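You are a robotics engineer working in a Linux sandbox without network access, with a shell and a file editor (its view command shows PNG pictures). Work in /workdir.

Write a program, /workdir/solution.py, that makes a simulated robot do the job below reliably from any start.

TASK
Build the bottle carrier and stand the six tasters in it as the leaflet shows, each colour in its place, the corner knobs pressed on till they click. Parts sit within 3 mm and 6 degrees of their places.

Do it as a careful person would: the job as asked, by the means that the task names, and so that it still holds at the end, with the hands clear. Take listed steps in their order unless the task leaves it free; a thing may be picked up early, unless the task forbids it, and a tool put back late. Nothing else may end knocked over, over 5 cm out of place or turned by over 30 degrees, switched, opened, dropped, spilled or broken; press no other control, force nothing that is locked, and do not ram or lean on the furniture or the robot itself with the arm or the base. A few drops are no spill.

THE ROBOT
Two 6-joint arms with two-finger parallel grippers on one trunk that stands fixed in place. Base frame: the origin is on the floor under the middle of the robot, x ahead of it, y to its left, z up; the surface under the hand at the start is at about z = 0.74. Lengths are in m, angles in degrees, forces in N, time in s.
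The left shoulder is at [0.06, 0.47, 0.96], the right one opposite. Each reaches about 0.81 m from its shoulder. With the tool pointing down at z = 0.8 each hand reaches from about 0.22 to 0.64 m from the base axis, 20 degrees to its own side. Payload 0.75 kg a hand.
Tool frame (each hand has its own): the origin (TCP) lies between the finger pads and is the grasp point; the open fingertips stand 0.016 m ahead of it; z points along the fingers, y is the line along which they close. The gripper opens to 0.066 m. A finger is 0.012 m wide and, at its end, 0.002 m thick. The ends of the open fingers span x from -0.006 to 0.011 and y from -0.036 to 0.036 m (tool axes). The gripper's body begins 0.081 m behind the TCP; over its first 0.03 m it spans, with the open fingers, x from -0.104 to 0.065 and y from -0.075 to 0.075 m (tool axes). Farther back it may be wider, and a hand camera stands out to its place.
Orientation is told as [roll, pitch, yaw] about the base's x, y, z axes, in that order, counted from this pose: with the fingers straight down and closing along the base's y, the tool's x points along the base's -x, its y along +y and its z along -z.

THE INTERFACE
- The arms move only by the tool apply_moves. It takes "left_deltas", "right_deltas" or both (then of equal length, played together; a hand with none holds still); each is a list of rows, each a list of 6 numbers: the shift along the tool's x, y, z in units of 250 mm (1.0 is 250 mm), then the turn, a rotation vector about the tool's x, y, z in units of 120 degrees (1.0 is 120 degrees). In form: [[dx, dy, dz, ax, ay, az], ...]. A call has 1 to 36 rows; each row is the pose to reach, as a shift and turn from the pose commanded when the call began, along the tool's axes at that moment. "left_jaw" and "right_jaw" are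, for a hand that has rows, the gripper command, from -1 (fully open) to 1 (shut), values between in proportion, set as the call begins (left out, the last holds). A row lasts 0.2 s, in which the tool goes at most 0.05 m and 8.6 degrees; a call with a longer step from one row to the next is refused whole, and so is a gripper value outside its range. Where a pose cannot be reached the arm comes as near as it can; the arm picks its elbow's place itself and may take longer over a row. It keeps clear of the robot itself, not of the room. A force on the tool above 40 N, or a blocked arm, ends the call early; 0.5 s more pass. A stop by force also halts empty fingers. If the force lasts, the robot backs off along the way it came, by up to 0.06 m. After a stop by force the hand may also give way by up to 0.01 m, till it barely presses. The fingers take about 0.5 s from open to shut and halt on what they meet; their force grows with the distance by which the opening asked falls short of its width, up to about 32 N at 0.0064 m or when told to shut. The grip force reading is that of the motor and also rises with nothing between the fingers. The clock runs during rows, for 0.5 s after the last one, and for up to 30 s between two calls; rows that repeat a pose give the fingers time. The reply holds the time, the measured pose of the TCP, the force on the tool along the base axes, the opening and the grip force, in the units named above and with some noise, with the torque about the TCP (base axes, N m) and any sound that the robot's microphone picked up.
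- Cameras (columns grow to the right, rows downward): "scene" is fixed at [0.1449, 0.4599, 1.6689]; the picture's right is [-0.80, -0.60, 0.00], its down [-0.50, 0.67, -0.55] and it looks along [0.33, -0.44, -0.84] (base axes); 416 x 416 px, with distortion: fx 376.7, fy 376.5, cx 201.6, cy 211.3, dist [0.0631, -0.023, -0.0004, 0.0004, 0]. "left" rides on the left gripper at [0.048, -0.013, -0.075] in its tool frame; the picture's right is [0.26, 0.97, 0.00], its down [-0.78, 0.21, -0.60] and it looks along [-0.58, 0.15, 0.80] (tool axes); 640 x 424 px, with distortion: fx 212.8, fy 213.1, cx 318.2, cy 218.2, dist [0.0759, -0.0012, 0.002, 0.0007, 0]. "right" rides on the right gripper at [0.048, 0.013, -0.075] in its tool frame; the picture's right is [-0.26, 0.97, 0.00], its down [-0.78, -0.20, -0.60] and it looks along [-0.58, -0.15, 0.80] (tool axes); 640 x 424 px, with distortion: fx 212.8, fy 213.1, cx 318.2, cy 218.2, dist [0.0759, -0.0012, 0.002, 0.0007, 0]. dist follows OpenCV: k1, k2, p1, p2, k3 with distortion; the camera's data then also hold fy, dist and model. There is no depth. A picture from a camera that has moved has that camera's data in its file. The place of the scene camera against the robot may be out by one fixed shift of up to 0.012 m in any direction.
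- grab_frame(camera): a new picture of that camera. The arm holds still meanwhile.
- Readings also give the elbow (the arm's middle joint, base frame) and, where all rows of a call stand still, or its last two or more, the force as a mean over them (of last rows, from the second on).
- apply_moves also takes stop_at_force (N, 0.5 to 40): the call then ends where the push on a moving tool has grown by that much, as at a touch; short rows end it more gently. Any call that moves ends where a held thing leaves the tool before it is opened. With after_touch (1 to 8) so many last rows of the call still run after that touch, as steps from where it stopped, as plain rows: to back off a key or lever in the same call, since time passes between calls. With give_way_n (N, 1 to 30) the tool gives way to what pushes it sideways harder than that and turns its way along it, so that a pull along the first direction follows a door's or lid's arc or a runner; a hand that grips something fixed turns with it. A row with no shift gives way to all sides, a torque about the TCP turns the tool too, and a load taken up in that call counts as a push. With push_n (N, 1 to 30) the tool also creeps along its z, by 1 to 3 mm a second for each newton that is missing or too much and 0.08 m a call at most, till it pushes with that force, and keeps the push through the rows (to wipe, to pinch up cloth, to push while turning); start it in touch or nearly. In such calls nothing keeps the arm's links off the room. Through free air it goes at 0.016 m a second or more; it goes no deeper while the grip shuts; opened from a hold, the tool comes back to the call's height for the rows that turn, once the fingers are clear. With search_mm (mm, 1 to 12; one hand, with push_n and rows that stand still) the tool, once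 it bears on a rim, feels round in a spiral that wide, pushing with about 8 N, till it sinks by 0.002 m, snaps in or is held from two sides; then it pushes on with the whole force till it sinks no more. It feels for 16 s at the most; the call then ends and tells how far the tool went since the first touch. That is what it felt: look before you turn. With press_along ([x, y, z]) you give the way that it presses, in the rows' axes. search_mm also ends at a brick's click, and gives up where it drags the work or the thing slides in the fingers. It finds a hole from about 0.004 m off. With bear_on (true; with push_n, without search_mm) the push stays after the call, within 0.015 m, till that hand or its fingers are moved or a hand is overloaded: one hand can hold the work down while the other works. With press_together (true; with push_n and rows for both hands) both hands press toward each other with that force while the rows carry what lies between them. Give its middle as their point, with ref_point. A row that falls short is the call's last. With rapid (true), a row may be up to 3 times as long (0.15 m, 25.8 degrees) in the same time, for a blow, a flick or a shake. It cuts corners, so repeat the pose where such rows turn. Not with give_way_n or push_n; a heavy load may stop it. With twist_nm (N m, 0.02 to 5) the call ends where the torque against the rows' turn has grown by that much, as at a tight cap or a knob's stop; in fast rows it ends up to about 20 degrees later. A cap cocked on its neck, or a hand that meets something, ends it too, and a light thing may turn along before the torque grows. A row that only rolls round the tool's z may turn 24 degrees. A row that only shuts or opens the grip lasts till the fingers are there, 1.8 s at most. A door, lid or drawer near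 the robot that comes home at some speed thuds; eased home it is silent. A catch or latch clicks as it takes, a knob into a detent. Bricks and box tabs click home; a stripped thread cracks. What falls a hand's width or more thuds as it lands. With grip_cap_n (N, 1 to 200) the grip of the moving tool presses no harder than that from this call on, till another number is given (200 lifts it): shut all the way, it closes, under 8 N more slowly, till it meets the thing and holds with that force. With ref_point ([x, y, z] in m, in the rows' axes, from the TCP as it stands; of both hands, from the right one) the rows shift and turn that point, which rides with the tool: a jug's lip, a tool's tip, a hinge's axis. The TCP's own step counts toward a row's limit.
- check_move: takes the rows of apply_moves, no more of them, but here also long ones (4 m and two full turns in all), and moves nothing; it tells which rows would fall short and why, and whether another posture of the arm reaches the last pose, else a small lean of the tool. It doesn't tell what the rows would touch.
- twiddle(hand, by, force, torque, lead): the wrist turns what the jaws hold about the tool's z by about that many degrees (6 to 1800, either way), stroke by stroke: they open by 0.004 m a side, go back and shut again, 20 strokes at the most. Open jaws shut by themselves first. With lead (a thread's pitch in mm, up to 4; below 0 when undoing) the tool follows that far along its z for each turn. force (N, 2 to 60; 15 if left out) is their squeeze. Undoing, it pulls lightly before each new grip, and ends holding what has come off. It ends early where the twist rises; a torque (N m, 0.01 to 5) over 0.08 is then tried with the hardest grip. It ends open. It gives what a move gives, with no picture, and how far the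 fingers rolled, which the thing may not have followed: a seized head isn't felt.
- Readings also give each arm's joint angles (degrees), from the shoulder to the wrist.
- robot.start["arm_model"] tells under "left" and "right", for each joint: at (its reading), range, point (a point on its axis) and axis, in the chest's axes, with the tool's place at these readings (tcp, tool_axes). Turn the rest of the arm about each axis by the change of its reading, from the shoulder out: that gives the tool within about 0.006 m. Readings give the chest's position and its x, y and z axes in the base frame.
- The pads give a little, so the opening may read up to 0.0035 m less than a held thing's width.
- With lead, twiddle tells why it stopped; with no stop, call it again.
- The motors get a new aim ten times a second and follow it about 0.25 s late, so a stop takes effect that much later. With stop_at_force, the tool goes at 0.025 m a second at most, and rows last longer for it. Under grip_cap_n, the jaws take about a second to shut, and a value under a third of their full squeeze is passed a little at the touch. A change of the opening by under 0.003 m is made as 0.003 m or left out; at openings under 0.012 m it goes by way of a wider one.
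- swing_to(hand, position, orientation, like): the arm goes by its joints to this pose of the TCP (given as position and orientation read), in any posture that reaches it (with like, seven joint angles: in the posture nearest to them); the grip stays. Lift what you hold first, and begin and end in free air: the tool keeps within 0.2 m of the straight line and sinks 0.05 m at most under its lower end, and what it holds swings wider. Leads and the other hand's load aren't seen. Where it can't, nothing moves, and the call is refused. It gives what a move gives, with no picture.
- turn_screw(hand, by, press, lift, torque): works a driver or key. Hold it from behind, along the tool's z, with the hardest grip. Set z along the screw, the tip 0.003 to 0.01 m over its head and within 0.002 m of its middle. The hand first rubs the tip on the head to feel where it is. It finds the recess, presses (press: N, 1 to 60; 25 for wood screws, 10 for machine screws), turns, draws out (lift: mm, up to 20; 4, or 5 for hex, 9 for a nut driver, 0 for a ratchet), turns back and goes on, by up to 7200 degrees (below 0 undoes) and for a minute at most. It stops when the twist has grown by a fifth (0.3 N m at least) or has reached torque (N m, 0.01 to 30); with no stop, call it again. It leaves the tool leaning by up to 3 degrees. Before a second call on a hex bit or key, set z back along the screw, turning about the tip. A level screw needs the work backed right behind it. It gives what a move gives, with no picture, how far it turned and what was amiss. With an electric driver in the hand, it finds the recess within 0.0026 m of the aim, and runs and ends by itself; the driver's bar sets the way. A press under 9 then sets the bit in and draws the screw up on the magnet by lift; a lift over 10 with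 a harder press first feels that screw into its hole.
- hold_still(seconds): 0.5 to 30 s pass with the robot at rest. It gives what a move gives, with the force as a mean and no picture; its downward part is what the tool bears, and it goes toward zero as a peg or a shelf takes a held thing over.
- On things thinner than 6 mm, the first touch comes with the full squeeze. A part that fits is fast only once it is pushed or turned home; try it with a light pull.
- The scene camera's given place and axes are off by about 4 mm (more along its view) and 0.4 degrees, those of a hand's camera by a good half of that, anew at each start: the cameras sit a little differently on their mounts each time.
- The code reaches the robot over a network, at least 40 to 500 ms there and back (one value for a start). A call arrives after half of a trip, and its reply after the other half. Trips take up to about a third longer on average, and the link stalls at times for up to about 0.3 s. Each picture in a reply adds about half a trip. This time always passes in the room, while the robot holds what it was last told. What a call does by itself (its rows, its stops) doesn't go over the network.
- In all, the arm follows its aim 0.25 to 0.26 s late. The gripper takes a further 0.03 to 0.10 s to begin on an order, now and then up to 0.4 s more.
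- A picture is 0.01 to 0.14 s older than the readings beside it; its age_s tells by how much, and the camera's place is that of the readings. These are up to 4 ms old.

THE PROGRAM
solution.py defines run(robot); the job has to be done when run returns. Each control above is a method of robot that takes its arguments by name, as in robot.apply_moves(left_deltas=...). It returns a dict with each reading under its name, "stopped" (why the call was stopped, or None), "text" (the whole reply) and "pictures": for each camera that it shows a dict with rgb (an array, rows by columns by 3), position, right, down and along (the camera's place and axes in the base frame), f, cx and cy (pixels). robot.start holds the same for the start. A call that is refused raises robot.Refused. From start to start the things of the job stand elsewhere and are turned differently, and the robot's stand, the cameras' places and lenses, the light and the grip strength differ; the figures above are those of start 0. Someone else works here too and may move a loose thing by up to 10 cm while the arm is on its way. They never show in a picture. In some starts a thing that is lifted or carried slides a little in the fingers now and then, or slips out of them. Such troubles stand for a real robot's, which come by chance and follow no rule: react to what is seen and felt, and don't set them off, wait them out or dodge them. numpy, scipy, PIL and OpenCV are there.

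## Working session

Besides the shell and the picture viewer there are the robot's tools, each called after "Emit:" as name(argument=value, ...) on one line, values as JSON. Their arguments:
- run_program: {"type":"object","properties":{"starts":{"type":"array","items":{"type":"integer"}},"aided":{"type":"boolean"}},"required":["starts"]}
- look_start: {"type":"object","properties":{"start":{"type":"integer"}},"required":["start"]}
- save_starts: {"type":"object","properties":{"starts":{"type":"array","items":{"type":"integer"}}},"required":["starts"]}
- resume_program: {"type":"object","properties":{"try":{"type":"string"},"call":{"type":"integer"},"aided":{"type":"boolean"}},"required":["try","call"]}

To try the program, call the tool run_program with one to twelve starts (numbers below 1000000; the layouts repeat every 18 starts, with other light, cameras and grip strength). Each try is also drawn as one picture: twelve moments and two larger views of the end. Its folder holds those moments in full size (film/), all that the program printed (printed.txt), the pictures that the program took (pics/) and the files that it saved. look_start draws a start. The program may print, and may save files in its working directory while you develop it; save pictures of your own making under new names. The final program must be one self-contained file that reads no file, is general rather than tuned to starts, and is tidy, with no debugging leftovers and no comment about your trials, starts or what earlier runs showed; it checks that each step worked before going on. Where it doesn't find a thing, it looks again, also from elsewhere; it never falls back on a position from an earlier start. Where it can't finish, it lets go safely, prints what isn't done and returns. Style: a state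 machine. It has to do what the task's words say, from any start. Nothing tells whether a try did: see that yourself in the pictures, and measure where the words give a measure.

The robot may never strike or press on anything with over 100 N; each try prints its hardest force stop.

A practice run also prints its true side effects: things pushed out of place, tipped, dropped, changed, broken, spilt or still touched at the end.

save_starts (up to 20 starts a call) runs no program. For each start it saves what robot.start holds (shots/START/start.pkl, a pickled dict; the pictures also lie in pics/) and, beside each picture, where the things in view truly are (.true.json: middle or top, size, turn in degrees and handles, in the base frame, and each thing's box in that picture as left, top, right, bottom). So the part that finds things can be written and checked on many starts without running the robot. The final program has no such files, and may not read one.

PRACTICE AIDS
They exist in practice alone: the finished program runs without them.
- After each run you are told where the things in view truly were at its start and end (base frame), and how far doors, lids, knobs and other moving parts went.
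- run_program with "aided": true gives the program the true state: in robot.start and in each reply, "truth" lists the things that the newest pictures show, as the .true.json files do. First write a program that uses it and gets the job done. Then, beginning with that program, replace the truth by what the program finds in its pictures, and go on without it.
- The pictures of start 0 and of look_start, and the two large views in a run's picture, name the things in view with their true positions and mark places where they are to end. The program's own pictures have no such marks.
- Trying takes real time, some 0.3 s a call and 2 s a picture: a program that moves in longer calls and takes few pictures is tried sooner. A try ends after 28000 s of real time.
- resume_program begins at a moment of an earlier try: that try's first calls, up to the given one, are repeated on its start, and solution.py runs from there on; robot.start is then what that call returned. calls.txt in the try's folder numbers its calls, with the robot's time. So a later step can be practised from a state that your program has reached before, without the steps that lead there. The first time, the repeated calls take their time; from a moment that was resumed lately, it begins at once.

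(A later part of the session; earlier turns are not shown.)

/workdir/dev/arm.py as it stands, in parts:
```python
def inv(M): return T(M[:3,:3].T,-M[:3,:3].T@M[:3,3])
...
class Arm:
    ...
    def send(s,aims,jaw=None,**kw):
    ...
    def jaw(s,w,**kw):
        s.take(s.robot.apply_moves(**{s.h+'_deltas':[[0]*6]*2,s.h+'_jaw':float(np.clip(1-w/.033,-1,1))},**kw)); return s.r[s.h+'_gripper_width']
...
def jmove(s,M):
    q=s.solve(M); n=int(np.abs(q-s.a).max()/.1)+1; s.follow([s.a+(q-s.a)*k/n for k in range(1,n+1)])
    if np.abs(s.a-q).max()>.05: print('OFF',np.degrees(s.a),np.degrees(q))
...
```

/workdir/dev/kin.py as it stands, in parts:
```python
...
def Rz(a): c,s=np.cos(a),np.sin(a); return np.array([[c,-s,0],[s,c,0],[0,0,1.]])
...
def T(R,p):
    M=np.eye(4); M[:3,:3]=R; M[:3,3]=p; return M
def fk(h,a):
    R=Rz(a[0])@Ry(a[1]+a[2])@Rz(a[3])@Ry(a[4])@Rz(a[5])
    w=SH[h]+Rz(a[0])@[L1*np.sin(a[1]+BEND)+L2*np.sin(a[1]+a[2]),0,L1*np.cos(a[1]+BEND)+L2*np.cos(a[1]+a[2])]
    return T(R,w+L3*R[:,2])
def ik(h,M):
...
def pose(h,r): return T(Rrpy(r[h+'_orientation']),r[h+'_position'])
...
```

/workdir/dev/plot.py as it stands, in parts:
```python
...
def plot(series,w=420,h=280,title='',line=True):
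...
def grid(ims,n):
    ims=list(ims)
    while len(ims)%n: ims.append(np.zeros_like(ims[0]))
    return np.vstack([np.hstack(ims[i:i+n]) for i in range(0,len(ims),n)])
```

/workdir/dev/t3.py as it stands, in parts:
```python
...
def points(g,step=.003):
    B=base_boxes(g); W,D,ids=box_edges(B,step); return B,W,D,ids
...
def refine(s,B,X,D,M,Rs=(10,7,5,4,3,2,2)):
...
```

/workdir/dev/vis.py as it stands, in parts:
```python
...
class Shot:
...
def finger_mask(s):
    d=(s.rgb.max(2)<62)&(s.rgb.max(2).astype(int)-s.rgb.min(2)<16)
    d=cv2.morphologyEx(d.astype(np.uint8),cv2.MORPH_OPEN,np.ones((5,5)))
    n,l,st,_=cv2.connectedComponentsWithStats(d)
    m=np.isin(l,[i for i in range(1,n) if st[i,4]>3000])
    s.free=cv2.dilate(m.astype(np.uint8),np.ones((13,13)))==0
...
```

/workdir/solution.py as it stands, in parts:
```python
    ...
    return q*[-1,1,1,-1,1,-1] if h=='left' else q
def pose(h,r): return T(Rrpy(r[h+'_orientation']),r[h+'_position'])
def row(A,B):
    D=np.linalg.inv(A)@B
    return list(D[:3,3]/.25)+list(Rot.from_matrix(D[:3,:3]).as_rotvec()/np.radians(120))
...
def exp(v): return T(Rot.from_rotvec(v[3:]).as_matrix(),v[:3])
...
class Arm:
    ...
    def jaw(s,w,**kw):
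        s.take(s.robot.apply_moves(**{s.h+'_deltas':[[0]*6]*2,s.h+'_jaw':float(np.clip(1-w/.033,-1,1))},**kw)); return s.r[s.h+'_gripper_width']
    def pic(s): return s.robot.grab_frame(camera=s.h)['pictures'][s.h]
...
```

View /workdir/v/a.png

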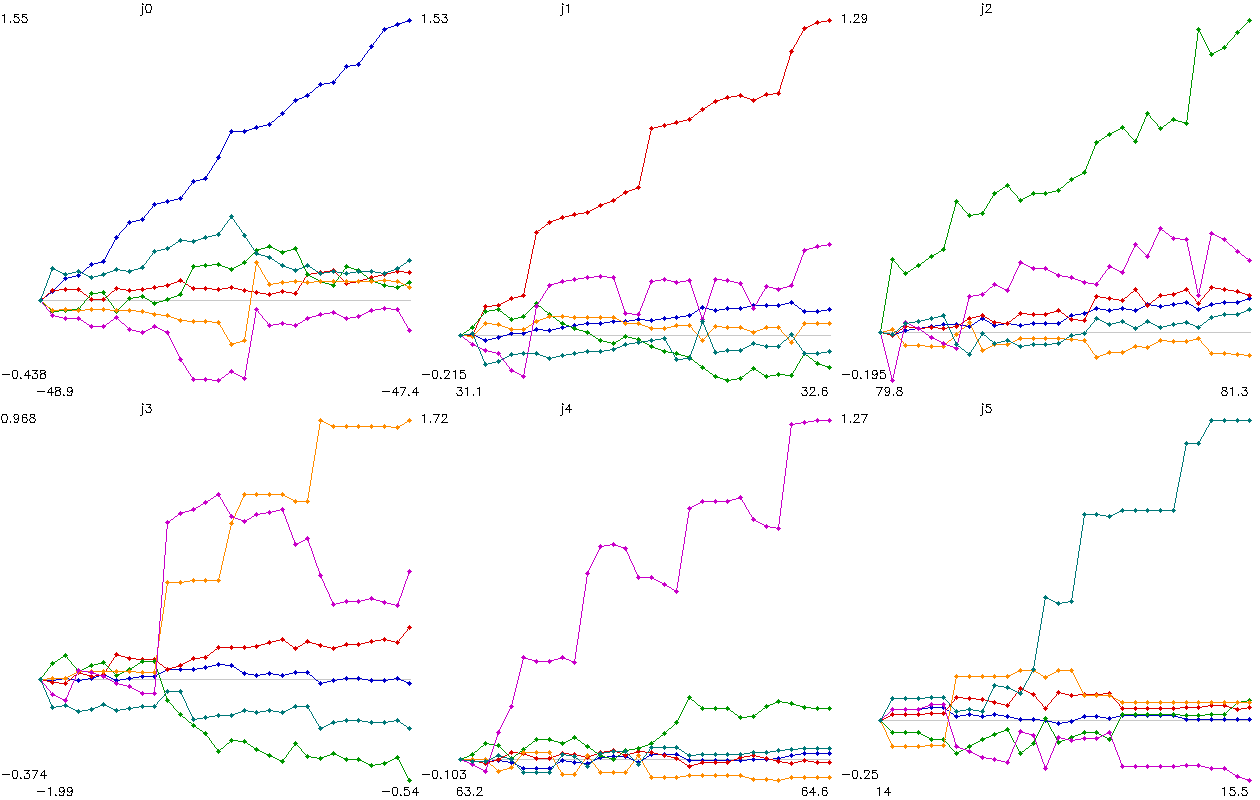

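```bash
cd /workdir && cat dev/kin.py dev/arm.py > solution.py && cat >> solution.py <<'E'
def run(robot):
    log=[]
    R=Arm(robot,'right',[.25,-.45,1.03])
    L=Arm(robot,'left',[.3,.3,1.0],np.radians([-0.64,0.17,-0.11,2.21,0.64,-2.31]),np.array([-.76,-1.06,-.45])/1000)
    L.jmove(D([.40,.08,.88],-60,0)); L.jaw(0)
    def rec(tag,aim): log.append((tag,aim.copy(),{k:v for k,v in L.r.items() if k not in('truth','pictures')},L.pic()))
    c=ik('left',L.C)
    for j in (4,3,1):
        c[j]+=np.radians(1); L.send([c.copy()])
        for u in range(22):
            c[j]+=np.radians(.08 if u<14 else -.16 if j>1 else -.35); L.send([c.copy()]); rec(j,c)
    pickle.dump(log,open('log.pkl','wb'))
E
cat > dev/k6.py <<'E'
import sys,glob; sys.path.insert(0,'dev')
from t3 import *
L=pickle.load(open(sorted(glob.glob('runs/*'))[-1]+'/log.pkl','rb')); h='left'
g=np.array([93,66.5,13.3,74,90.7,64.2,76.35,49.8,84.4,57.9,77,50.5,70.8,44.2,68,76.5,2.2,6.6,18])/1000
B,W,D,ids=points(g,.002); X=B[ids,0]+W*(B[ids,1]-B[ids,0]); O=T(Rz(np.radians(22)),[.419,.043,.74])
dq=np.radians([-0.64,0.17,-0.11,2.21,0.64,-2.31]); Hm=T(Rot.from_euler('xyz',[-36.62,0,75.22],degrees=True).as_matrix(),[.0477,-.0126,-.0751])@T(np.eye(3),np.array([-1.17,-1.05,-3.96])/1000)
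out=[]
for tag,a,r,pic in L:
    s=Shot(pic); s.c-=.4; finger_mask(s); s.img=(s.rgb.astype(np.float32)/255)**2.2*255
    q=ik(h,pose(h,r)); M=inv(fk(h,q+dq)@Hm)@O
    M,sc,n=refine(s,B,X,D,M,(6,4,3,2,2)); out.append((tag,a,q,ik(h,O@inv(M)@inv(Hm))-dq,fk(h,q+dq),O@inv(M)@inv(Hm)))
ims=[]
for j in (4,3,1):
    S=[o for o in out if o[0]==j]; n=np.arange(len(S))
    ims.append(plot([(n,np.degrees([s[k][j] for s in S])-np.degrees(np.mean([s[k][j] for s in S]))) for k in (1,2,3)],title=f'j{j} aim/read/seen',h=400))
for k in range(3): ims.append(plot([(np.arange(len(out)),[(o[5][k,3]-o[4][k,3])*1e3 for o in out])],title='xyz'[k]+' seen-read',h=400))
cv2.imwrite('v/a.png',grid(ims,3))
E
```

```text
(no output)
```

Emit:
run_program(starts=[0], aided=true)

```text
start 0: the program ran to its end; ended at 120 s after 139 calls; force stops 0; side effects: none; picture: runs/014_start0/film.png
truly, at the start (base frame, m): carrier base middle [0.419, 0.043, 0.782], turned 22.0 degrees; side slat middle [0.332, 0.337, 0.765], turned -90.0 degrees; side slat middle [0.368, 0.337, 0.765], turned -90.0 degrees; side slat middle [0.404, 0.337, 0.765], turned -90.0 degrees; side slat middle [0.44, 0.337, 0.765], turned -90.0 degrees; long divider middle [0.476, 0.337, 0.772], turned -90.0 degrees; short divider middle [0.512, 0.336, 0.772], turned -90.0 degrees; short divider middle [0.548, 0.336, 0.772], turned -90.0 degrees; end board middle [0.584, 0.336, 0.78], turned -90.0 degrees; end board middle [0.62, 0.336, 0.78], turned -90.0 degrees; berry taster bottle middle [0.625, -0.239, 0.788], turned 167.0 degrees; ginger taster bottle middle [0.465, -0.302, 0.798], turned 130.0 degrees; lime taster bottle middle [0.544, -0.379, 0.798], turned 40.0 degrees; lime taster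 bottle middle [0.425, -0.23, 0.798], turned -108.0 degrees; ginger taster bottle middle [0.621, -0.387, 0.788], turned -149.0 degrees; berry taster bottle middle [0.286, -0.166, 0.788], turned 64.0 degrees
truly, at the end (base frame, m): carrier base middle [0.419, 0.043, 0.782], turned 22.0 degrees; side slat middle [0.332, 0.337, 0.765], turned -90.0 degrees; side slat middle [0.368, 0.337, 0.765], turned -90.0 degrees; side slat middle [0.404, 0.337, 0.765], turned -90.0 degrees; side slat middle [0.44, 0.337, 0.765], turned -90.0 degrees; long divider middle [0.476, 0.337, 0.772], turned -90.0 degrees; short divider middle [0.512, 0.336, 0.772], turned -90.0 degrees; short divider middle [0.548, 0.336, 0.772], turned -90.0 degrees; end board middle [0.584, 0.336, 0.78], turned -90.0 degrees; end board middle [0.62, 0.336, 0.78], turned -90.0 degrees; berry taster bottle middle [0.625, -0.239, 0.788], turned 167.0 degrees; ginger taster bottle middle [0.465, -0.302, 0.798], turned 130.0 degrees; lime taster bottle middle [0.544, -0.379, 0.798], turned 40.0 degrees; lime taster bottle middle [0.425, -0.23, 0.798], turned -108.0 degrees; ginger taster bottle middle [0.621, -0.387, 0.788], turned -149.0 degrees; berry taster bottle middle [0.286, -0.166, 0.788], turned 64.0 degrees
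```

```bash
cd /workdir && python3 dev/k6.py
```

```text
(no output)
```

View /workdir/v/a.png

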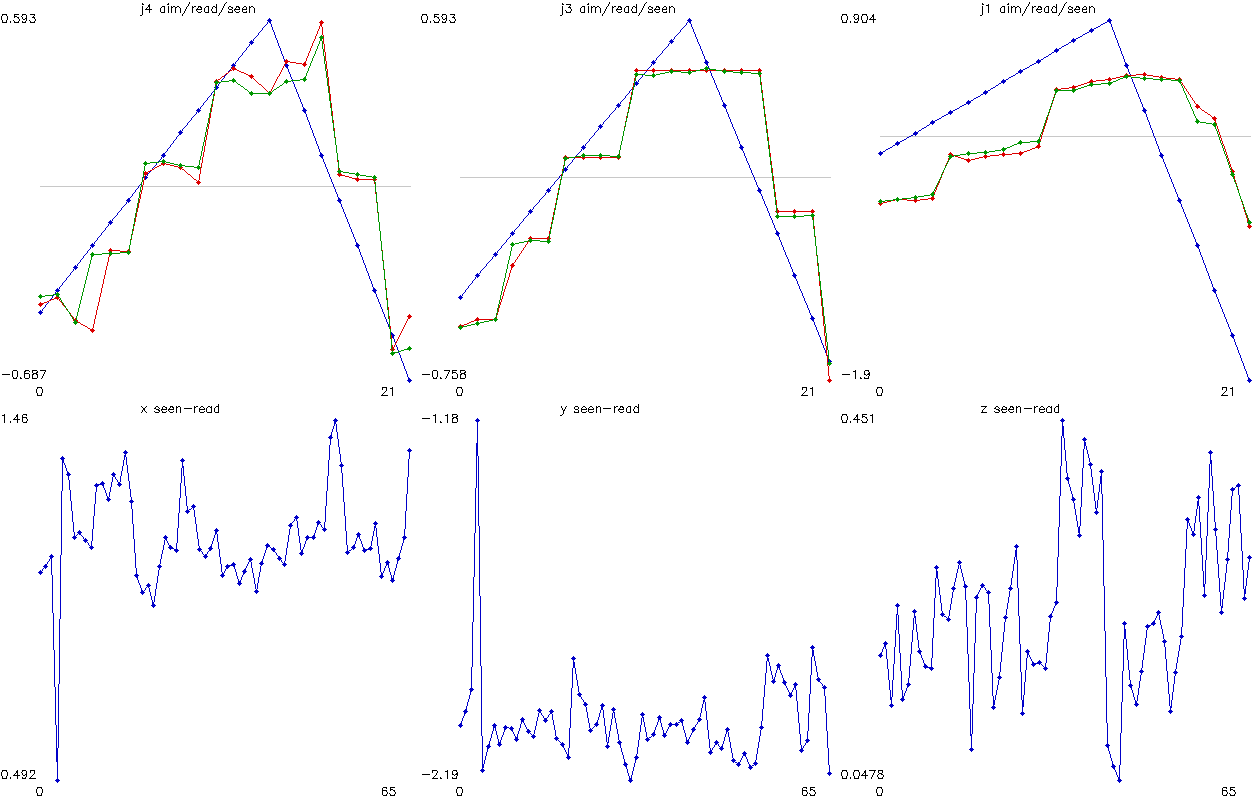

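```bash
cd /workdir
mkdir -p dev/src && cat > dev/src/10_geometry.py <<'E'
"""Builds the bottle carrier and stands the six tasters in it.

Everything is found with the hand cameras, by fitting the edges of shape models to the pictures.
The carrier's base serves as the gauge on which each arm learns the errors of its own readings.
Poses are 4 x 4 matrices in the base frame; lengths are in m and angles in rad.
"""
from collections import namedtuple
from functools import cached_property
from itertools import product

import cv2
import numpy as np
from scipy import ndimage
from scipy.optimize import least_squares
from scipy.spatial.transform import Rotation

MM = 1e-3
DEG = np.pi / 180
TABLE = 0.74
X, Y, Z = 0, 1, 2
UP = np.array([0.0, 0.0, 1.0])


class Trouble(Exception):
    """A step did not work out."""


# ---------------------------------------------------------------- poses

def frame(rotation=np.eye(3), position=(0, 0, 0)):
    rotation, position = np.asarray(rotation, float), np.asarray(position, float)
    pose = np.zeros(np.broadcast_shapes(rotation.shape[:-2], position.shape[:-1]) + (4, 4))
    pose[..., :3, :3], pose[..., :3, 3], pose[..., 3, 3] = rotation, position, 1
    return pose


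def shift(x=0, y=0, z=0):
    return frame(position=np.stack(np.broadcast_arrays(x, y, z), -1))


def turn(axis, angle):
    pose = frame(position=np.zeros(np.shape(angle) + (3,)))
    i, j = (axis + 1) % 3, (axis + 2) % 3
    pose[..., i, i] = pose[..., j, j] = np.cos(angle)
    pose[..., j, i], pose[..., i, j] = np.sin(angle), -np.sin(angle)
    return pose


def inverse(pose):
    back = np.swapaxes(pose[..., :3, :3], -1, -2)
    return frame(back, -(back @ pose[..., :3, 3:])[..., 0])


def carry(pose, points):
    """The points, given in the pose's frame, in the outer frame."""
    return points @ np.swapaxes(pose[..., :3, :3], -1, -2) + pose[..., None, :3, 3]


def motion(vector):
    """The pose for a shift and a rotation vector."""
    vector = np.array(vector, float)
    return frame(Rotation.from_rotvec(vector[..., 3:]).as_matrix(), vector[..., :3])


def gap(start, end):
    """Shift and rotation vector from one pose to another, in the axes of the first."""
    step = inverse(start) @ end
    return np.concatenate([step[..., :3, 3], Rotation.from_matrix(step[..., :3, :3]).as_rotvec()], -1)


def unit(vector):
    return vector / np.maximum(np.linalg.norm(vector, axis=-1, keepdims=True), 1e-12)


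def along(axis, position):
    """A pose at the position whose z is the given axis."""
    axis = unit(np.asarray(axis, float))
    first = unit(np.cross(np.eye(3)[np.abs(axis).argmin()], axis))
    return frame(np.column_stack([first, np.cross(axis, first), axis]), position)


def on_table(x, y, yaw=0):
    return shift(x, y, TABLE) @ turn(Z, yaw)


def heading(pose):
    return np.arctan2(pose[1, 0], pose[0, 0])


def distance(first, second):
    return np.linalg.norm(first[..., :3, 3] - second[..., :3, 3], axis=-1)


def spread(shifts, turns):
    """Six standard deviations from mm and degrees, each given as one number or three."""
    return np.r_[np.broadcast_to(shifts, 3) * MM, np.broadcast_to(turns, 3) * DEG]


DOWN = turn(Y, np.pi)

E
cat > dev/src/20_shapes.py <<'E'

# ---------------------------------------------------------------- shapes

class Boxes:
    """A solid made of boxes, each given as (x0, x1, y0, y1, z0, z1) in mm."""

    def __init__(self, boxes):
        self.low, self.high = np.sort(np.reshape(boxes, (-1, 3, 2)) * MM).transpose(2, 0, 1)
        self.radius = np.linalg.norm(np.maximum(-self.low, self.high), axis=1).max()

    @cached_property
    def edges(self):
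        points, tangents = [], []
        for low, high, (a, u, v) in ((l, h, e) for l, h in zip(self.low, self.high)
                                     for e in product(range(3), (0, 1), (0, 1))):
            b, c = (a + 1) % 3, (a + 2) % 3
            count = max(1, round((high[a] - low[a]) / (2.5 * MM)))
            share = np.zeros((count, 3))
            share[:, a], share[:, b], share[:, c] = (np.arange(count) + 0.5) / count, u, v
            line = low + share * (high - low)
            probes = [0.2 * MM * (i * np.eye(3)[b] + j * np.eye(3)[c]) for i in (-1, 1) for j in (-1, 1)]
            line = line[sum(self.clearance(line + probe) < 0 for probe in probes) == 1]
            points.append(line)
            tangents.append(np.tile(np.eye(3)[a], (len(line), 1)))
        return np.vstack(points), np.vstack(tangents)

    @property
    def skin(self):
        return self.edges[0][::3]

    def outline(self, eye):
        """Points and tangents of the edges that may show from the eye."""
        return self.edges

    def hides(self, points, eye):
        way = eye - points
        way = np.where(np.abs(way) < 1e-9, 1e-9, way)[:, None]
        first = (self.low + 0.05 * MM - points[:, None]) / way
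        last = (self.high - 0.05 * MM - points[:, None]) / way
        enter, leave = np.minimum(first, last).max(2), np.maximum(first, last).min(2)
        return ((enter < leave) & (leave > 0) & (enter < 1)).any(1)

    def clearance(self, points):
        nearest = np.inf
        for low, high in zip(self.low, self.high):
            out = np.maximum(low - points, points - high)
            nearest = np.minimum(nearest, np.linalg.norm(np.maximum(out, 0), axis=-1) + np.minimum(out.max(-1), 0))
        return nearest


class Lathe:
    """A solid turned about z, given as (radius, z, whether that ring shows as a line) in mm, bottom first."""

    def __init__(self, rings):
        radii, heights, lines = np.transpose(rings)
        self.radii, self.heights, self.lines = radii * MM, heights * MM, lines > 0
        self.radius = np.hypot(self.radii, self.heights).max()

    @cached_property
    def skin(self):
        angle, z = np.meshgrid(np.arange(12) * 30 * DEG, np.linspace(self.heights[0], self.heights[-1], 9))
        r = np.interp(z, self.heights, self.radii)
        return np.stack([r * np.cos(angle), r * np.sin(angle), z], -1).reshape(-1, 3)

    def outline(self, eye):
        """Points and tangents of the silhouette and of the rings that may show from the eye."""
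        r, z = self.radii, self.heights
        dr, dz = np.diff(r), np.diff(z)
        bearing, away = np.arctan2(eye[1], eye[0]), np.hypot(eye[0], eye[1]) + 1e-9
        limit = (r[:-1] + dr * (eye[2] - z[:-1]) / dz) / away
        points, tangents = [], []
        for i in np.flatnonzero(np.abs(limit) < 1):
            count = max(1, round(np.hypot(dr[i], dz[i]) / (2 * MM)))
            for angle in bearing + np.arccos(limit[i]) * np.array([-1, 1]):
                out = np.array([np.cos(angle), np.sin(angle), 0])
                step = dr[i] * out + dz[i] * UP
                points.append(r[i] * out + z[i] * UP + np.outer((np.arange(count) + 0.5) / count, step))
                tangents.append(np.tile(unit(step), (count, 1)))
        for i in range(len(r)):
            angle = np.linspace(0, 2 * np.pi, round(np.pi * r[i] / MM), endpoint=False)
            if not self.lines[i]:
                facing = np.cos(angle - bearing)
                angle = angle[(facing > limit[i - 1]) != (facing > limit[i])]
            out = np.column_stack([np.cos(angle), np.sin(angle), 0 * angle])
            points.append(r[i] * out + z[i] * UP)
            tangents.append(np.cross(UP, out))
        return np.vstack(points), np.vstack(tangents)

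    def hides(self, points, eye):
        way = unit(eye - points)
        middle = -(points * way).sum(1, keepdims=True)
        steps = np.maximum(middle + np.linspace(-self.radius, self.radius, 48), 0)
        return (self.clearance(points[:, None] + steps[..., None] * way[:, None]) < -0.15 * MM).any(1)

    def clearance(self, points):
        z = points[..., 2]
        side = np.hypot(points[..., 0], points[..., 1]) - np.interp(z, self.heights, self.radii)
        end = np.maximum(self.heights[0] - z, z - self.heights[-1])
        return np.hypot(np.maximum(side, 0), np.maximum(end, 0)) + np.minimum(np.maximum(side, end), 0)


class Wires:
    """Straight edges, each given by its two ends."""

    def __init__(self, ends):
        self.edges = (np.vstack([np.linspace(a, b, 24) for a, b in ends]),
                      np.repeat(unit(ends[:, 1] - ends[:, 0]), 24, axis=0))

    def outline(self, eye):
        return self.edges

    def hides(self, points, eye):
        return np.zeros(len(points), bool)


def mirrored(*boxes):
    """The boxes in all four quadrants."""
    return [(i * x0, i * x1, j * y0, j * y1, z0, z1)
            for x0, x1, y0, y1, z0, z1 in boxes for i in (-1, 1) for j in (-1, 1)]


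def plank(length, thickness, height):
    return -length / 2, length / 2, -thickness / 2, thickness / 2, -height / 2, height / 2


# The base's origin lies on the table under its middle; all other shapes have theirs in their middle.
FLOOR, POST_TOP = 14 * MM, 74 * MM
BASE = Boxes([(-93, 93, -66.5, 66.5, 0, 13.5)] + mirrored(
    (76.35, 90.7, 49.8, 64.2, 13.5, 74), (70.8, 76.35, 57.9, 64.2, 13.5, 74),
    (84.4, 90.7, 44.2, 49.8, 13.5, 74), (70.8, 77, 44.2, 50.5, 13.5, 74), (68, 76.5, 2.2, 6.6, 13.5, 18)))
PEG = Lathe([(4, 0, 1), (4, 10, 1)])
SLAT = Boxes([plank(151, 6, 30)])
END_BOARD = Boxes([plank(98, 6, 60)])
LONG_DIVIDER = Boxes([plank(153, 4, 44)])
SHORT_DIVIDER = Boxes([plank(100, 4, 44)])
KNOB = Lathe([(14, -8, 1), (14, 4, 0), (10.5, 8, 1)])
BOTTLE = Lathe([(20, -48, 1), (22, -45, 0), (22, -24, 1), (22, 8, 1), (22, 14, 0), (19, 22, 0), (12, 31, 0),
                (12, 33.9, 0), (13, 34, 1), (13, 48, 1)])

# Finger corners as (x, y beyond half the opening, z) in the tool frame; each group is convex.
FINGER = [np.array(corners) * MM for corners in (
    [(x, y, 15.5) for x in (0.8, 8.7) for y in (0.2, 2.3)]
    + [(x, y, z) for x, z in ((-26, -50), (-26, -55), (20, -42)) for y in (6, 25)],
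    [(x, y, z) for x, z in ((20, -40), (26, -43), (28, -48), (27, -54), (22, -60), (-20, -55)) for y in (6, 25.5)],
    [(x, y, z) for x, z in ((22, -58), (28, -73), (28, -80), (-20, -80), (-20, -55)) for y in (7, 25)])]
FINGER_EDGES = np.array([[(8.9, 3, 14), (17, 16, -18)], [(0, 0.5, 13.5), (-23, 6.5, -45)]]) * MM

E
cat > dev/src/30_vision.py <<'E'

# ---------------------------------------------------------------- pictures and shape fitting

Fit = namedtuple("Fit", "pose score count information")
BINS = 12


class Shot:
    """A picture of a hand camera, with the arm's joints and opening at that moment."""

    def __init__(self, arm, picture, joints):
        self.arm, self.joints, self.opening = arm, joints, arm.opening
        self.rgb = picture["rgb"]
        self.size = np.array(self.rgb.shape[1::-1])
        self.focal = np.array([picture["f"], picture.get("fy", picture["f"])])
        self.centre = np.array([picture["cx"], picture["cy"]]) - 0.45
        self.lens = np.array(picture.get("dist", np.zeros(5)), float)

    @property
    def pose(self):
        return self.arm.camera(self.joints)

    @property
    def tool(self):
        return self.arm.tool(self.joints)

    @cached_property
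    def light(self):
        return (self.rgb.astype(np.float32) / 255) ** 2.2

    @cached_property
    def free(self):
        """Where the fingers don't cover the picture."""
        covered = np.zeros(self.rgb.shape[:2], np.uint8)
        for corners, side in product(FINGER, (-1, 1)):
            corners = (corners + [0, self.opening / 2, 0]) * [1, side, 1]
            points = np.linspace(corners[:, None], corners[None], 5).reshape(-1, 3)
            points = carry(inverse(self.arm.mount), points)
            hull = cv2.convexHull(self.project(points[points[:, 2] > 5 * MM]).astype(np.float32))
            cv2.fillConvexPoly(covered, np.round(hull).astype(np.int32), 1)
        return cv2.dilate(covered, np.ones((11, 11), np.uint8)) == 0

    def project(self, points):
        """Pixels of points given in the camera's frame."""
        depth = np.maximum(points[..., 2], MM)
        x, y = np.clip(points[..., 0] / depth, -6, 6), np.clip(points[..., 1] / depth, -6, 6)
        k1, k2, p1, p2, k3 = self.lens
        r = np.minimum(x * x + y * y, 6)
        scale = 1 + r * (k1 + r * (k2 + r * k3))
        return np.stack([x * scale + 2 * p1 * x * y + p2 * (r + 2 * x * x),
                         y * scale + 2 * p2 * x * y + p1 * (r + 2 * y * y)], -1) * self.focal + self.centre

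    def shows(self, pixels, border=4):
        inside = ((pixels > border) & (pixels < self.size - 1 - border)).all(-1)
        return inside & self.at(self.free, pixels)

    def at(self, image, pixels):
        index = np.clip(np.rint(pixels).astype(int), 0, self.size - 1)
        return image[index[..., 1], index[..., 0]]

    def sample(self, image, points):
        """The image's values at points of the room, and whether the picture shows those points."""
        pixels = self.project(carry(inverse(self.pose), points))
        return self.at(image, pixels), self.shows(pixels)

    def contour(self, shape, pose, others=()):
        """The shape's visible edge points, with their pixels and normals in the picture."""
        local = inverse(self.pose) @ pose
        eye = inverse(local)[:3, 3]
        points, tangents = shape.outline(eye)
        pixels = self.project(carry(local, points))
        step = self.project(carry(local, points + 0.1 * MM * tangents)) - pixels
        keep = np.flatnonzero(self.shows(pixels) & (np.linalg.norm(step, axis=1) > 0.02))
        keep = keep[~shape.hides(points[keep], eye)]
        for other, place in others:
            between = inverse(place) @ pose
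            keep = keep[~other.hides(carry(between, points[keep]), carry(between, eye[None])[0])]
        return points[keep], pixels[keep], unit(step[keep])[:, ::-1] * [-1, 1]

    def edges_near(self, pixels, normals, reach):
        """How far along its normal the likeliest edge lies from each pixel, and how clear it is (0 to 1)."""
        steps = np.arange(-reach - 1, reach + 1.01, 0.5)
        profile = 0
        for aside in (-1.5, 0, 1.5):
            grid = (pixels + aside * normals[:, ::-1] * [-1, 1])[:, None] + steps[:, None] * normals[:, None]
            profile = profile + cv2.remap(self.light, grid.astype(np.float32), None, cv2.INTER_CUBIC,
                                          borderMode=cv2.BORDER_REPLICATE) / 3
        slope = np.linalg.norm(profile[:, 2:] - profile[:, :-2], axis=2)
        slope *= 9 / (profile.mean((1, 2))[:, None] + 0.02) ** 0.55
        before, middle, after = slope[:, :-2], slope[:, 1:-1], slope[:, 2:]
        steps = steps[2:-2]
        merit = np.minimum(middle, 1.5) * np.exp(-0.5 * (steps / (0.6 * reach)) ** 2)
        merit *= (middle >= before) & (middle > after)
        best = np.arange(len(pixels)), merit.argmax(1)
        fine = 0.25 * (before - after)[best] / np.minimum((before - 2 * middle + after)[best], -1e-6)
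        return steps[best[1]] + np.clip(fine, -0.5, 0.5), np.minimum(middle[best], 1) * (merit[best] > 0)

    def edge_maps(self):
        """For each direction of the normal, how much nearer each pixel is to such an edge than its surroundings."""
        image = self.rgb.astype(np.float32)
        dx, dy = cv2.Sobel(image, -1, 1, 0) / 4, cv2.Sobel(image, -1, 0, 1) / 4
        xx, xy, yy = (dx * dx).sum(2), (dx * dy).sum(2), (dy * dy).sum(2)
        size, angle = np.sqrt(xx + yy), 0.5 * np.arctan2(2 * xy, xx - yy)
        strength = size / (size + 20) * self.free
        maps = [cv2.GaussianBlur((strength * np.cos(angle - k * np.pi / BINS) ** 12).astype(np.float32), (0, 0), 1.2)
                for k in range(BINS)]
        return np.array([image - 0.6 * cv2.blur(image, (21, 21)) for image in maps])


def fit(shape, pose, shots, doubt, reaches=(4, 3, 2, 2), others=(), expected=None):
    """Moves the shape till its edges lie on those in the pictures.

    doubt tells how far, in its own axes, the shape may be from the expected pose.
    """
    expected = pose if expected is None else expected
    probes = motion(np.vstack([np.zeros(6), 1e-5 * np.eye(6)]))
    cameras = [inverse(shot.pose) for shot in shots]
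    for reach in reaches:
        views = []
        for shot, camera in zip(shots, cameras):
            points, pixels, normals = shot.contour(shape, pose, others)
            if len(points):
                offsets, clarity = shot.edges_near(pixels, normals, reach)
                views.append((shot, camera, points, normals, pixels + offsets[:, None] * normals, clarity))
        if not views:
            return Fit(pose, 0.0, 0, np.zeros((6, 6)))
        clarity = np.concatenate([view[-1] for view in views])
        for _ in range(3):
            misses = np.hstack([((shot.project(carry(camera @ pose @ probes, points)) - goals) * normals).sum(-1)
                                for shot, camera, points, normals, goals, _ in views])
            slopes = (misses[1:] - misses[0]) / 1e-5
            weighted = slopes * clarity / (1 + (misses[0] / (0.22 * reach)) ** 2) * (2 / reach) ** 2
            information = weighted @ slopes.T
            pull = weighted @ misses[0] + gap(expected, pose) / doubt ** 2
            pose = pose @ motion(-np.linalg.solve(information + np.diag(doubt ** -2), pull))
    return Fit(pose, (clarity * (np.abs(misses[0]) < 0.9)).mean(), len(clarity), information)


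def search(shape, pose, shots, axes, others=(), best=3):
    """The likeliest poses on a grid about this one; axes maps each axis of a motion to its trial values."""
    grid = np.zeros([len(values) for values in axes.values()] + [6])
    for axis, values in zip(axes, np.meshgrid(*axes.values(), indexing="ij")):
        grid[..., axis] = values
    poses = pose @ motion(grid.reshape(-1, 6))
    merit = np.zeros(len(poses))
    for shot in shots:
        points, _, normals = shot.contour(shape, pose, others)
        every = max(1, len(points) // 200)
        points, normals = points[::every], normals[::every]
        bins = np.rint(np.arctan2(normals[:, 1], normals[:, 0]) / np.pi * BINS).astype(int) % BINS
        pixels = shot.project(carry(inverse(shot.pose) @ poses, points))
        index = np.clip(np.rint(pixels).astype(int), 0, shot.size - 1)
        merit += every * (shot.edge_maps()[bins, index[..., 1], index[..., 0]] * shot.shows(pixels)).sum(1)
    peaks = np.flatnonzero(merit >= ndimage.maximum_filter(merit.reshape(grid.shape[:-1]), 3).ravel())
    return poses[peaks[np.argsort(-merit[peaks])[:best]]]


def span(limit, step):
    count = round(limit / step)
    return np.arange(-count, count + 1) * step


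def best_of(fits):
    return max(fits, key=lambda found: found.score * found.count / (found.count + 30))

E
cat > dev/src/40_arm.py <<'E'

# ---------------------------------------------------------------- the arms

UPPER_ARM, FOREARM, HAND, BEND = np.hypot(0.3, 0.06), 0.3, 0.1997, np.arctan2(0.06, 0.3)
LOWEST = np.array([-120, -70, 27, -150, 14, -168]) * DEG
HIGHEST = np.array([120, 66, 165, 150, 120, 168]) * DEG
STIFFNESS = np.array([87, 258, 240, 45, 94, 17])
OPEN = 0.066
# How far joint offsets, the shoulder's place and the camera's seat may be from what the readings assume.
ERROR_DOUBT = np.r_[np.array([0.7, 0.5, 0.5, 2.5, 2.5, 2.5]) * DEG, np.array([8, 3, 3]) * MM, spread(2.5, 0.25)]


class Arm:
    """One arm: its kinematics, the errors of its readings, and moves that allow for sag and friction."""

    def __init__(self, robot, side):
        self.robot, self.side = robot, side
        self.sign = 1 if side == "left" else -1
        self.shoulder = np.array([0.06, 0.47 * self.sign, 0.96])
        self.seat = shift(47.7 * MM, -12.6 * MM * self.sign, -75.1 * MM) \
            @ turn(Z, (90.04 - 14.82 * self.sign) * DEG) @ turn(X, -36.62 * DEG)
        self.errors = np.zeros(15)
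        self.sag_error = np.zeros(6)
        self.camera_offsets = []
        self.commanded = None
        self.note(robot.start)

    # ---- kinematics

    def forward(self, joints):
        waist, shoulder, elbow, twist, pitch, roll = np.moveaxis(joints, -1, 0)
        return (shift(*self.shoulder) @ turn(Z, waist) @ turn(Y, shoulder + BEND) @ shift(z=UPPER_ARM)
                @ turn(Y, elbow - BEND) @ shift(z=FOREARM) @ turn(Z, twist) @ turn(Y, pitch) @ turn(Z, roll)
                @ shift(z=HAND))

    def backward(self, pose):
        x, y, z = np.moveaxis(pose[..., :3, 3] - HAND * pose[..., :3, 2] - self.shoulder, -1, 0)
        bend = np.arccos(np.clip((x * x + y * y + z * z - UPPER_ARM ** 2 - FOREARM ** 2)
                                 / (2 * UPPER_ARM * FOREARM), -1, 1))
        waist = np.arctan2(y, x)
        lean = np.arctan2(np.hypot(x, y), z) - np.arctan2(FOREARM * np.sin(bend), UPPER_ARM + FOREARM * np.cos(bend))
        rest = inverse(turn(Z, waist) @ turn(Y, lean + bend)) @ pose
        return np.stack([waist, lean - BEND, bend + BEND, np.arctan2(rest[..., 1, 2], rest[..., 0, 2]),
                         np.arccos(np.clip(rest[..., 2, 2], -1, 1)), np.arctan2(rest[..., 2, 1], -rest[..., 2, 0])], -1)

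    def tool(self, joints=None):
        """Where the tool truly is at these joint readings."""
        return shift(*self.errors[6:9]) @ self.forward((self.joints if joints is None else joints) + self.errors[:6])

    @property
    def mount(self):
        return self.seat @ motion(self.errors[9:])

    def camera(self, joints):
        return self.tool(joints) @ self.mount

    def solve(self, pose):
        """The joint readings at which the tool is truly at the pose."""
        return self.backward(shift(*-self.errors[6:9]) @ pose) - self.errors[:6]

    def leeway(self, pose):
        """How far the joints stay from their limits at the pose; below 0 it is out of reach."""
        joints = self.solve(pose)
        return np.minimum(joints - LOWEST, HIGHEST - joints).min(-1)

    def sag(self, joints):
        """How far the joints hang beyond their aim, and how far friction lets them trail it."""
        reach = UPPER_ARM * np.sin(joints[1] + BEND) + FOREARM * np.sin(joints[1] + joints[2])
        lever = (turn(Y, joints[1] + joints[2]) @ turn(Z, joints[3]) @ turn(Y, joints[4]))[0, 2]
        return (np.array([0, 2.3 * reach, 0.4, 0, 0.37 * lever, 0]) * DEG + self.sag_error,
                np.array([0.24, 1.5 * reach, 0.33, 0.1, 0.1, 0.27]) * DEG)

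    # ---- readings and pictures

    def note(self, reply):
        self.reply = reply
        turned = Rotation.from_euler("xyz", reply[self.side + "_orientation"], degrees=True).as_matrix()
        self.read = frame(turned, reply[self.side + "_position"]) @ DOWN
        self.joints = self.backward(self.read)
        self.opening = reply[self.side + "_gripper_width"]

    def picture(self):
        picture = self.robot.grab_frame(camera=self.side)["pictures"][self.side]
        axes = Rotation.from_matrix(np.transpose([picture["right"], picture["down"], picture["along"]]))
        read = frame(axes.as_matrix(), picture["position"]) @ inverse(self.seat)
        self.camera_offsets.append(self.read[:3, 3] - read[:3, 3])
        return Shot(self, picture, self.backward(shift(*np.median(self.camera_offsets, axis=0)) @ read))

    # ---- moves

    def swing(self, joints):
        """Goes to the joints in one sweep, which also tells the commanded pose again."""
        self.commanded = self.forward(joints - self.sag(joints)[0])
        angles = Rotation.from_matrix((self.commanded @ DOWN)[:3, :3]).as_euler("xyz", degrees=True)
        self.note(self.robot.swing_to(hand=self.side, position=self.commanded[:3, 3].tolist(),
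                                      orientation=angles.tolist()))

    def send(self, aims, **options):
        """Gives the motors these aims, one row or more for each."""
        poses = [self.commanded]
        for pose in self.forward(np.array(aims)):
            step = gap(poses[-1], pose)
            count = int(max(np.linalg.norm(step[:3]) / 0.048, np.linalg.norm(step[3:]) / (8.3 * DEG))) + 1
            poses += list(poses[-1] @ motion(np.outer(np.arange(1, count + 1) / count, step)))
        for first in range(1, len(poses), 36):
            part = np.array(poses[first:first + 36])
            rows = gap(self.commanded, part) / np.repeat([0.25, 120 * DEG], 3)
            self.note(self.robot.apply_moves(**{self.side + "_deltas": rows.tolist()}, **options))
            self.commanded = self.read if self.reply["stopped"] else part[-1]
            if self.reply["stopped"]:
                raise Trouble(f"the {self.side} arm was stopped: {self.reply['stopped']}")

    def follow(self, path, learn=True, **options):
        """Goes through the joint readings of the path, then centres the aims in the friction band."""
        aims, last, way = [], self.joints, np.zeros(6)
        for joints in path:
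            moving = np.abs(joints - last) > 0.02 * DEG
            way, last = np.where(moving, np.sign(joints - last), way), np.where(moving, joints, last)
            sag, lag = self.sag(joints)
            aims.append(joints - sag + way * lag)
        self.send(aims + 2 * aims[-1:] + [path[-1] - sag], **options)
        if learn:
            self.sag_error += 0.3 * np.clip(self.joints - path[-1], -DEG, DEG) * (way != 0)

    def line(self, goal, pace=0.02, **options):
        """Moves the tool straight to the goal, by pace in each row."""
        start = self.tool()
        step = gap(start, goal)
        count = int(max(np.linalg.norm(step[:3]), np.linalg.norm(step[3:]) * 0.2) / pace) + 1
        poses = start @ motion(np.outer(np.arange(1, count + 1) / count, step))
        if self.leeway(poses).min() < -6 * DEG:
            raise Trouble(f"the {self.side} arm can't reach along the line")
        self.follow(self.solve(poses), **options)

    def glide(self, joints):
        """Goes to the joints, all turning evenly."""
        count = int(np.abs((joints - self.joints) * [2, 2, 1.6, 1, 1, 0.9]).max() / (7 * DEG)) + 1
        self.follow(np.linspace(self.joints, joints, count + 1)[1:])

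    def jaws(self, opening, **options):
        """Opens the fingers to a width or, with 0, grips; returns the opening reached."""
        command = {self.side + "_deltas": [[0] * 6] * 3, self.side + "_jaw": float(1 - 2 * min(opening / OPEN, 1))}
        self.note(self.robot.apply_moves(**command, **options))
        return self.opening

E
cat > dev/build.sh <<'E'
#!/bin/sh
# usage: build.sh [extra files appended]; always refreshes dev/lib.py (the plain program)
cd /workdir; cat dev/src/*.py > dev/lib.py; cat dev/lib.py "$@" > solution.py
E
chmod +x dev/build.sh
cat > dev/util.py <<'E'
import sys,pickle,glob,json,time; sys.path.insert(0,'/workdir/dev')
from lib import *; from plot import *
np.set_printoptions(precision=2,suppress=True,linewidth=200)
U=np.array([1e3]*3+[57.296]*3)
class Fake:
    def __init__(s,r): s.start=r
    def grab_frame(s,camera): return {'pictures':{camera:s.pic}}
def arms(st=0):
    f=Fake(pickle.load(open(f'/workdir/shots/{st}/start.pkl','rb'))); return {h:Arm(f,h) for h in('left','right')}
def shot(arm,r,pic):
    arm.note(r); arm.robot.pic=pic; return arm.picture()
def view(s,items=(),z=1,flip=True,gam=.8,mask=False,others=(),crop=None):
    im=np.ascontiguousarray(s.rgb[...,::-1]); im=(255*(im/255.)**gam).astype(np.uint8)
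    if mask: im[~s.free]=im[~s.free]//2+np.array([0,0,90],np.uint8)
    im=cv2.resize(im,None,fx=z,fy=z,interpolation=cv2.INTER_CUBIC); P=[]
    for k,(shape,pose) in enumerate(items):
        px=s.contour(shape,pose,[o for o in others if o[1] is not pose])[1]; P.append(px)
        for p in px: cv2.circle(im,tuple(np.round(((p+.5)*z-.5)*16).astype(int)),12,[(255,0,0),(255,0,255),(0,160,0),(255,200,0)][k%4],-1,cv2.LINE_AA,4)
    if crop is not None:
        P=np.vstack(P); c=(P.min(0)+P.max(0))/2*z if len(P) else (320*z,212*z); im=cv2.getRectSubPix(im,crop,tuple(map(float,c)))
    return np.ascontiguousarray(im[::-1,::-1]) if flip else im
def save(ims,n=2): cv2.imwrite('/workdir/v/a.png',grid(ims,n))
CAL0={'left':np.r_[np.radians([-0.64,0.17,-0.11,2.21,0.64,-2.31]),np.array([-.76,-1.06,-.45,-1.17,-1.05,-3.96])/1e3,0,0,0],'right':np.r_[np.radians([.29,.11,-.25,-.68,-1.47,.84]),np.array([-5.2,-.3,-1.4,0,.4,2.1])/1e3,0,0,0]}
E
dev/build.sh; cat > dev/f3.py <<'E'
from util import *
import lib
A=arms(); a=A['left']; a.errors=CAL0['left'].copy()
L=pickle.load(open('runs/009_start0/log.pkl','rb'))
S=[shot(a,l[2],l[3]) for l in L[:5]]
def wires(E,w): 
    E=E+[0,w/2,0]; return Wires(np.vstack([E,E*[1,-1,1]]))
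ims=[]
for s in S[:4]:
    m=view(s,mask=True,flip=False,gam=.55)
    for p in s.project(carry(inverse(a.mount),wires(FINGER_EDGES,s.opening).edges[0])): cv2.circle(m,tuple(p.round().astype(int)),1,(0,255,0),-1)
    ims.append(m)
save(ims)
E
python3 dev/f3.py
```

```text
(no output)
```

View /workdir/v/a.png

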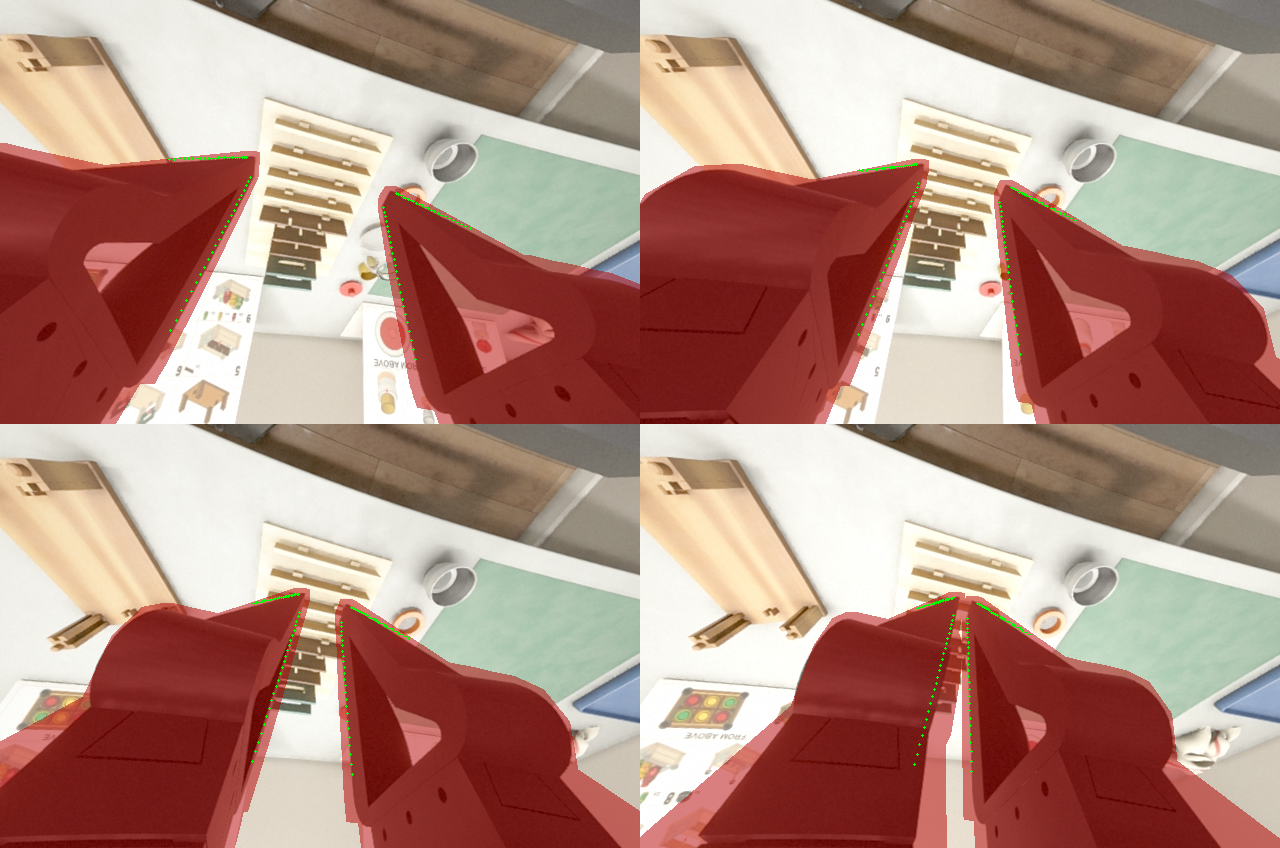

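```bash
cd /workdir && cat > dev/f4.py <<'E'
from util import *
groups=[]
a=arms()['left']; L=pickle.load(open('runs/009_start0/log.pkl','rb'))
groups.append((a,[shot(a,l[2],l[3]) for l in L[:3]]))
for st in range(18):
    for h,a in arms(st).items(): groups.append((a,[shot(a,a.robot.start,a.robot.start['pictures'][h])]))
E=FINGER_EDGES.copy(); M=np.zeros((len(groups),6)); M[0]=CAL0['left'][9:]
def pts(E,w,h):
    E=E+[0,w/2,0]; W=Wires(np.vstack([E,E*[1,-1,1]])); return W.edges
for reach in (14,10,6,4,3,2,2):
    obs=[]
    for g,(a,S) in enumerate(groups):
        for s in S:
            P,T_=pts(E,s.opening,a.side); C=inverse(a.seat@motion(M[g])); px=s.project(carry(C,P)); n=unit(s.project(carry(C,P+1e-4*T_))-px)[:,::-1]*[-1,1]
            o,c=s.edges_near(px,n,reach); obs.append((g,a,s,px+o[:,None]*n,n,c))
    def res(x):
        E2=E.copy(); E2[...,:2]=x[:8].reshape(2,2,2); m=x[8:].reshape(-1,6)
        return np.r_[np.concatenate([((s.project(carry(inverse(a.seat@motion(m[g])),pts(E2,s.opening,0)[0]))-t)*n).sum(1)*c for g,a,s,t,n,c in obs]),(m/spread(2.5,.25)).ravel()*.5]
    from scipy.sparse import lil_matrix
    N=96*len(obs); sp=lil_matrix((N+M.size,8+M.size)); sp[:N,:8]=1
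    for k,o in enumerate(obs): sp[96*k:96*k+96,8+6*o[0]:14+6*o[0]]=1
    for k in range(M.size): sp[N+k,8+k]=1
    x=np.r_[E[...,:2].ravel(),M.ravel()]
    from scipy.optimize._numdiff import approx_derivative
    for it in range(3):
        r=res(x); J=approx_derivative(res,x,method='2-point',abs_step=1e-6,sparsity=sp).toarray(); w=1/(1+(r/(.25*reach))**2); w[N:]=1
        x=x-np.linalg.solve(J.T@(J*w[:,None]),J.T@(w*r))
    E[...,:2]=x[:8].reshape(2,2,2); M=x[8:].reshape(-1,6)
print(E*1e3,np.median(np.abs(r[:N]))); print(M[:3]*U,M[21:23]*U,(M*U).std(0),(M*U)[1::2].mean(0),(M*U)[2::2].mean(0)); print(np.abs(r[:N]).reshape(-1,4,24).mean(0))
E
python3 dev/f4.py
```

```text
[[[  9.28   3.36  14.  ]
  [ 15.91  16.6  -18.  ]]

 [[ -2.14   0.21  13.5 ]
  [-23.07   6.   -45.  ]]] 0.07026737072164069
[[-1.31 -1.   -3.84  0.17 -0.08 -0.04]
 [ 2.67 -2.96  3.82  0.15 -1.07  0.74]
 [-0.13 -0.29  2.48  0.03 -0.21  0.06]] [[-1.41 -0.31 -0.21 -0.15 -0.07  0.1 ]
 [ 2.29  1.78  3.47 -0.14 -0.   -0.06]] [1.38 1.57 3.25 0.12 0.3  0.21] [ 0.05 -0.24 -0.12 -0.01 -0.04  0.07] [-0.29  0.35  0.37 -0.02 -0.1   0.04]
[[0.19 0.27 0.19 0.21 0.23 0.3  0.27 0.25 0.21 0.21 0.12 0.14 0.21 0.22 0.2  0.12 0.12 0.14 0.14 0.21 0.2  0.19 0.19 0.19]
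 [0.14 0.15 0.15 0.15 0.11 0.11 0.2  0.18 0.19 0.12 0.12 0.12 0.08 0.12 0.16 0.17 0.12 0.16 0.16 0.25 0.14 0.18 0.11 0.13]
 [0.11 0.11 0.11 0.15 0.11 0.11 0.1  0.09 0.11 0.16 0.11 0.08 0.15 0.16 0.08 0.21 0.18 0.13 0.15 0.12 0.17 0.17 0.1  0.12]
 [0.16 0.14 0.12 0.11 0.07 0.15 0.05 0.08 0.07 0.08 0.06 0.08 0.07 0.12 0.1  0.08 0.13 0.09 0.09 0.09 0.09 0.09 0.08 0.1 ]]
```

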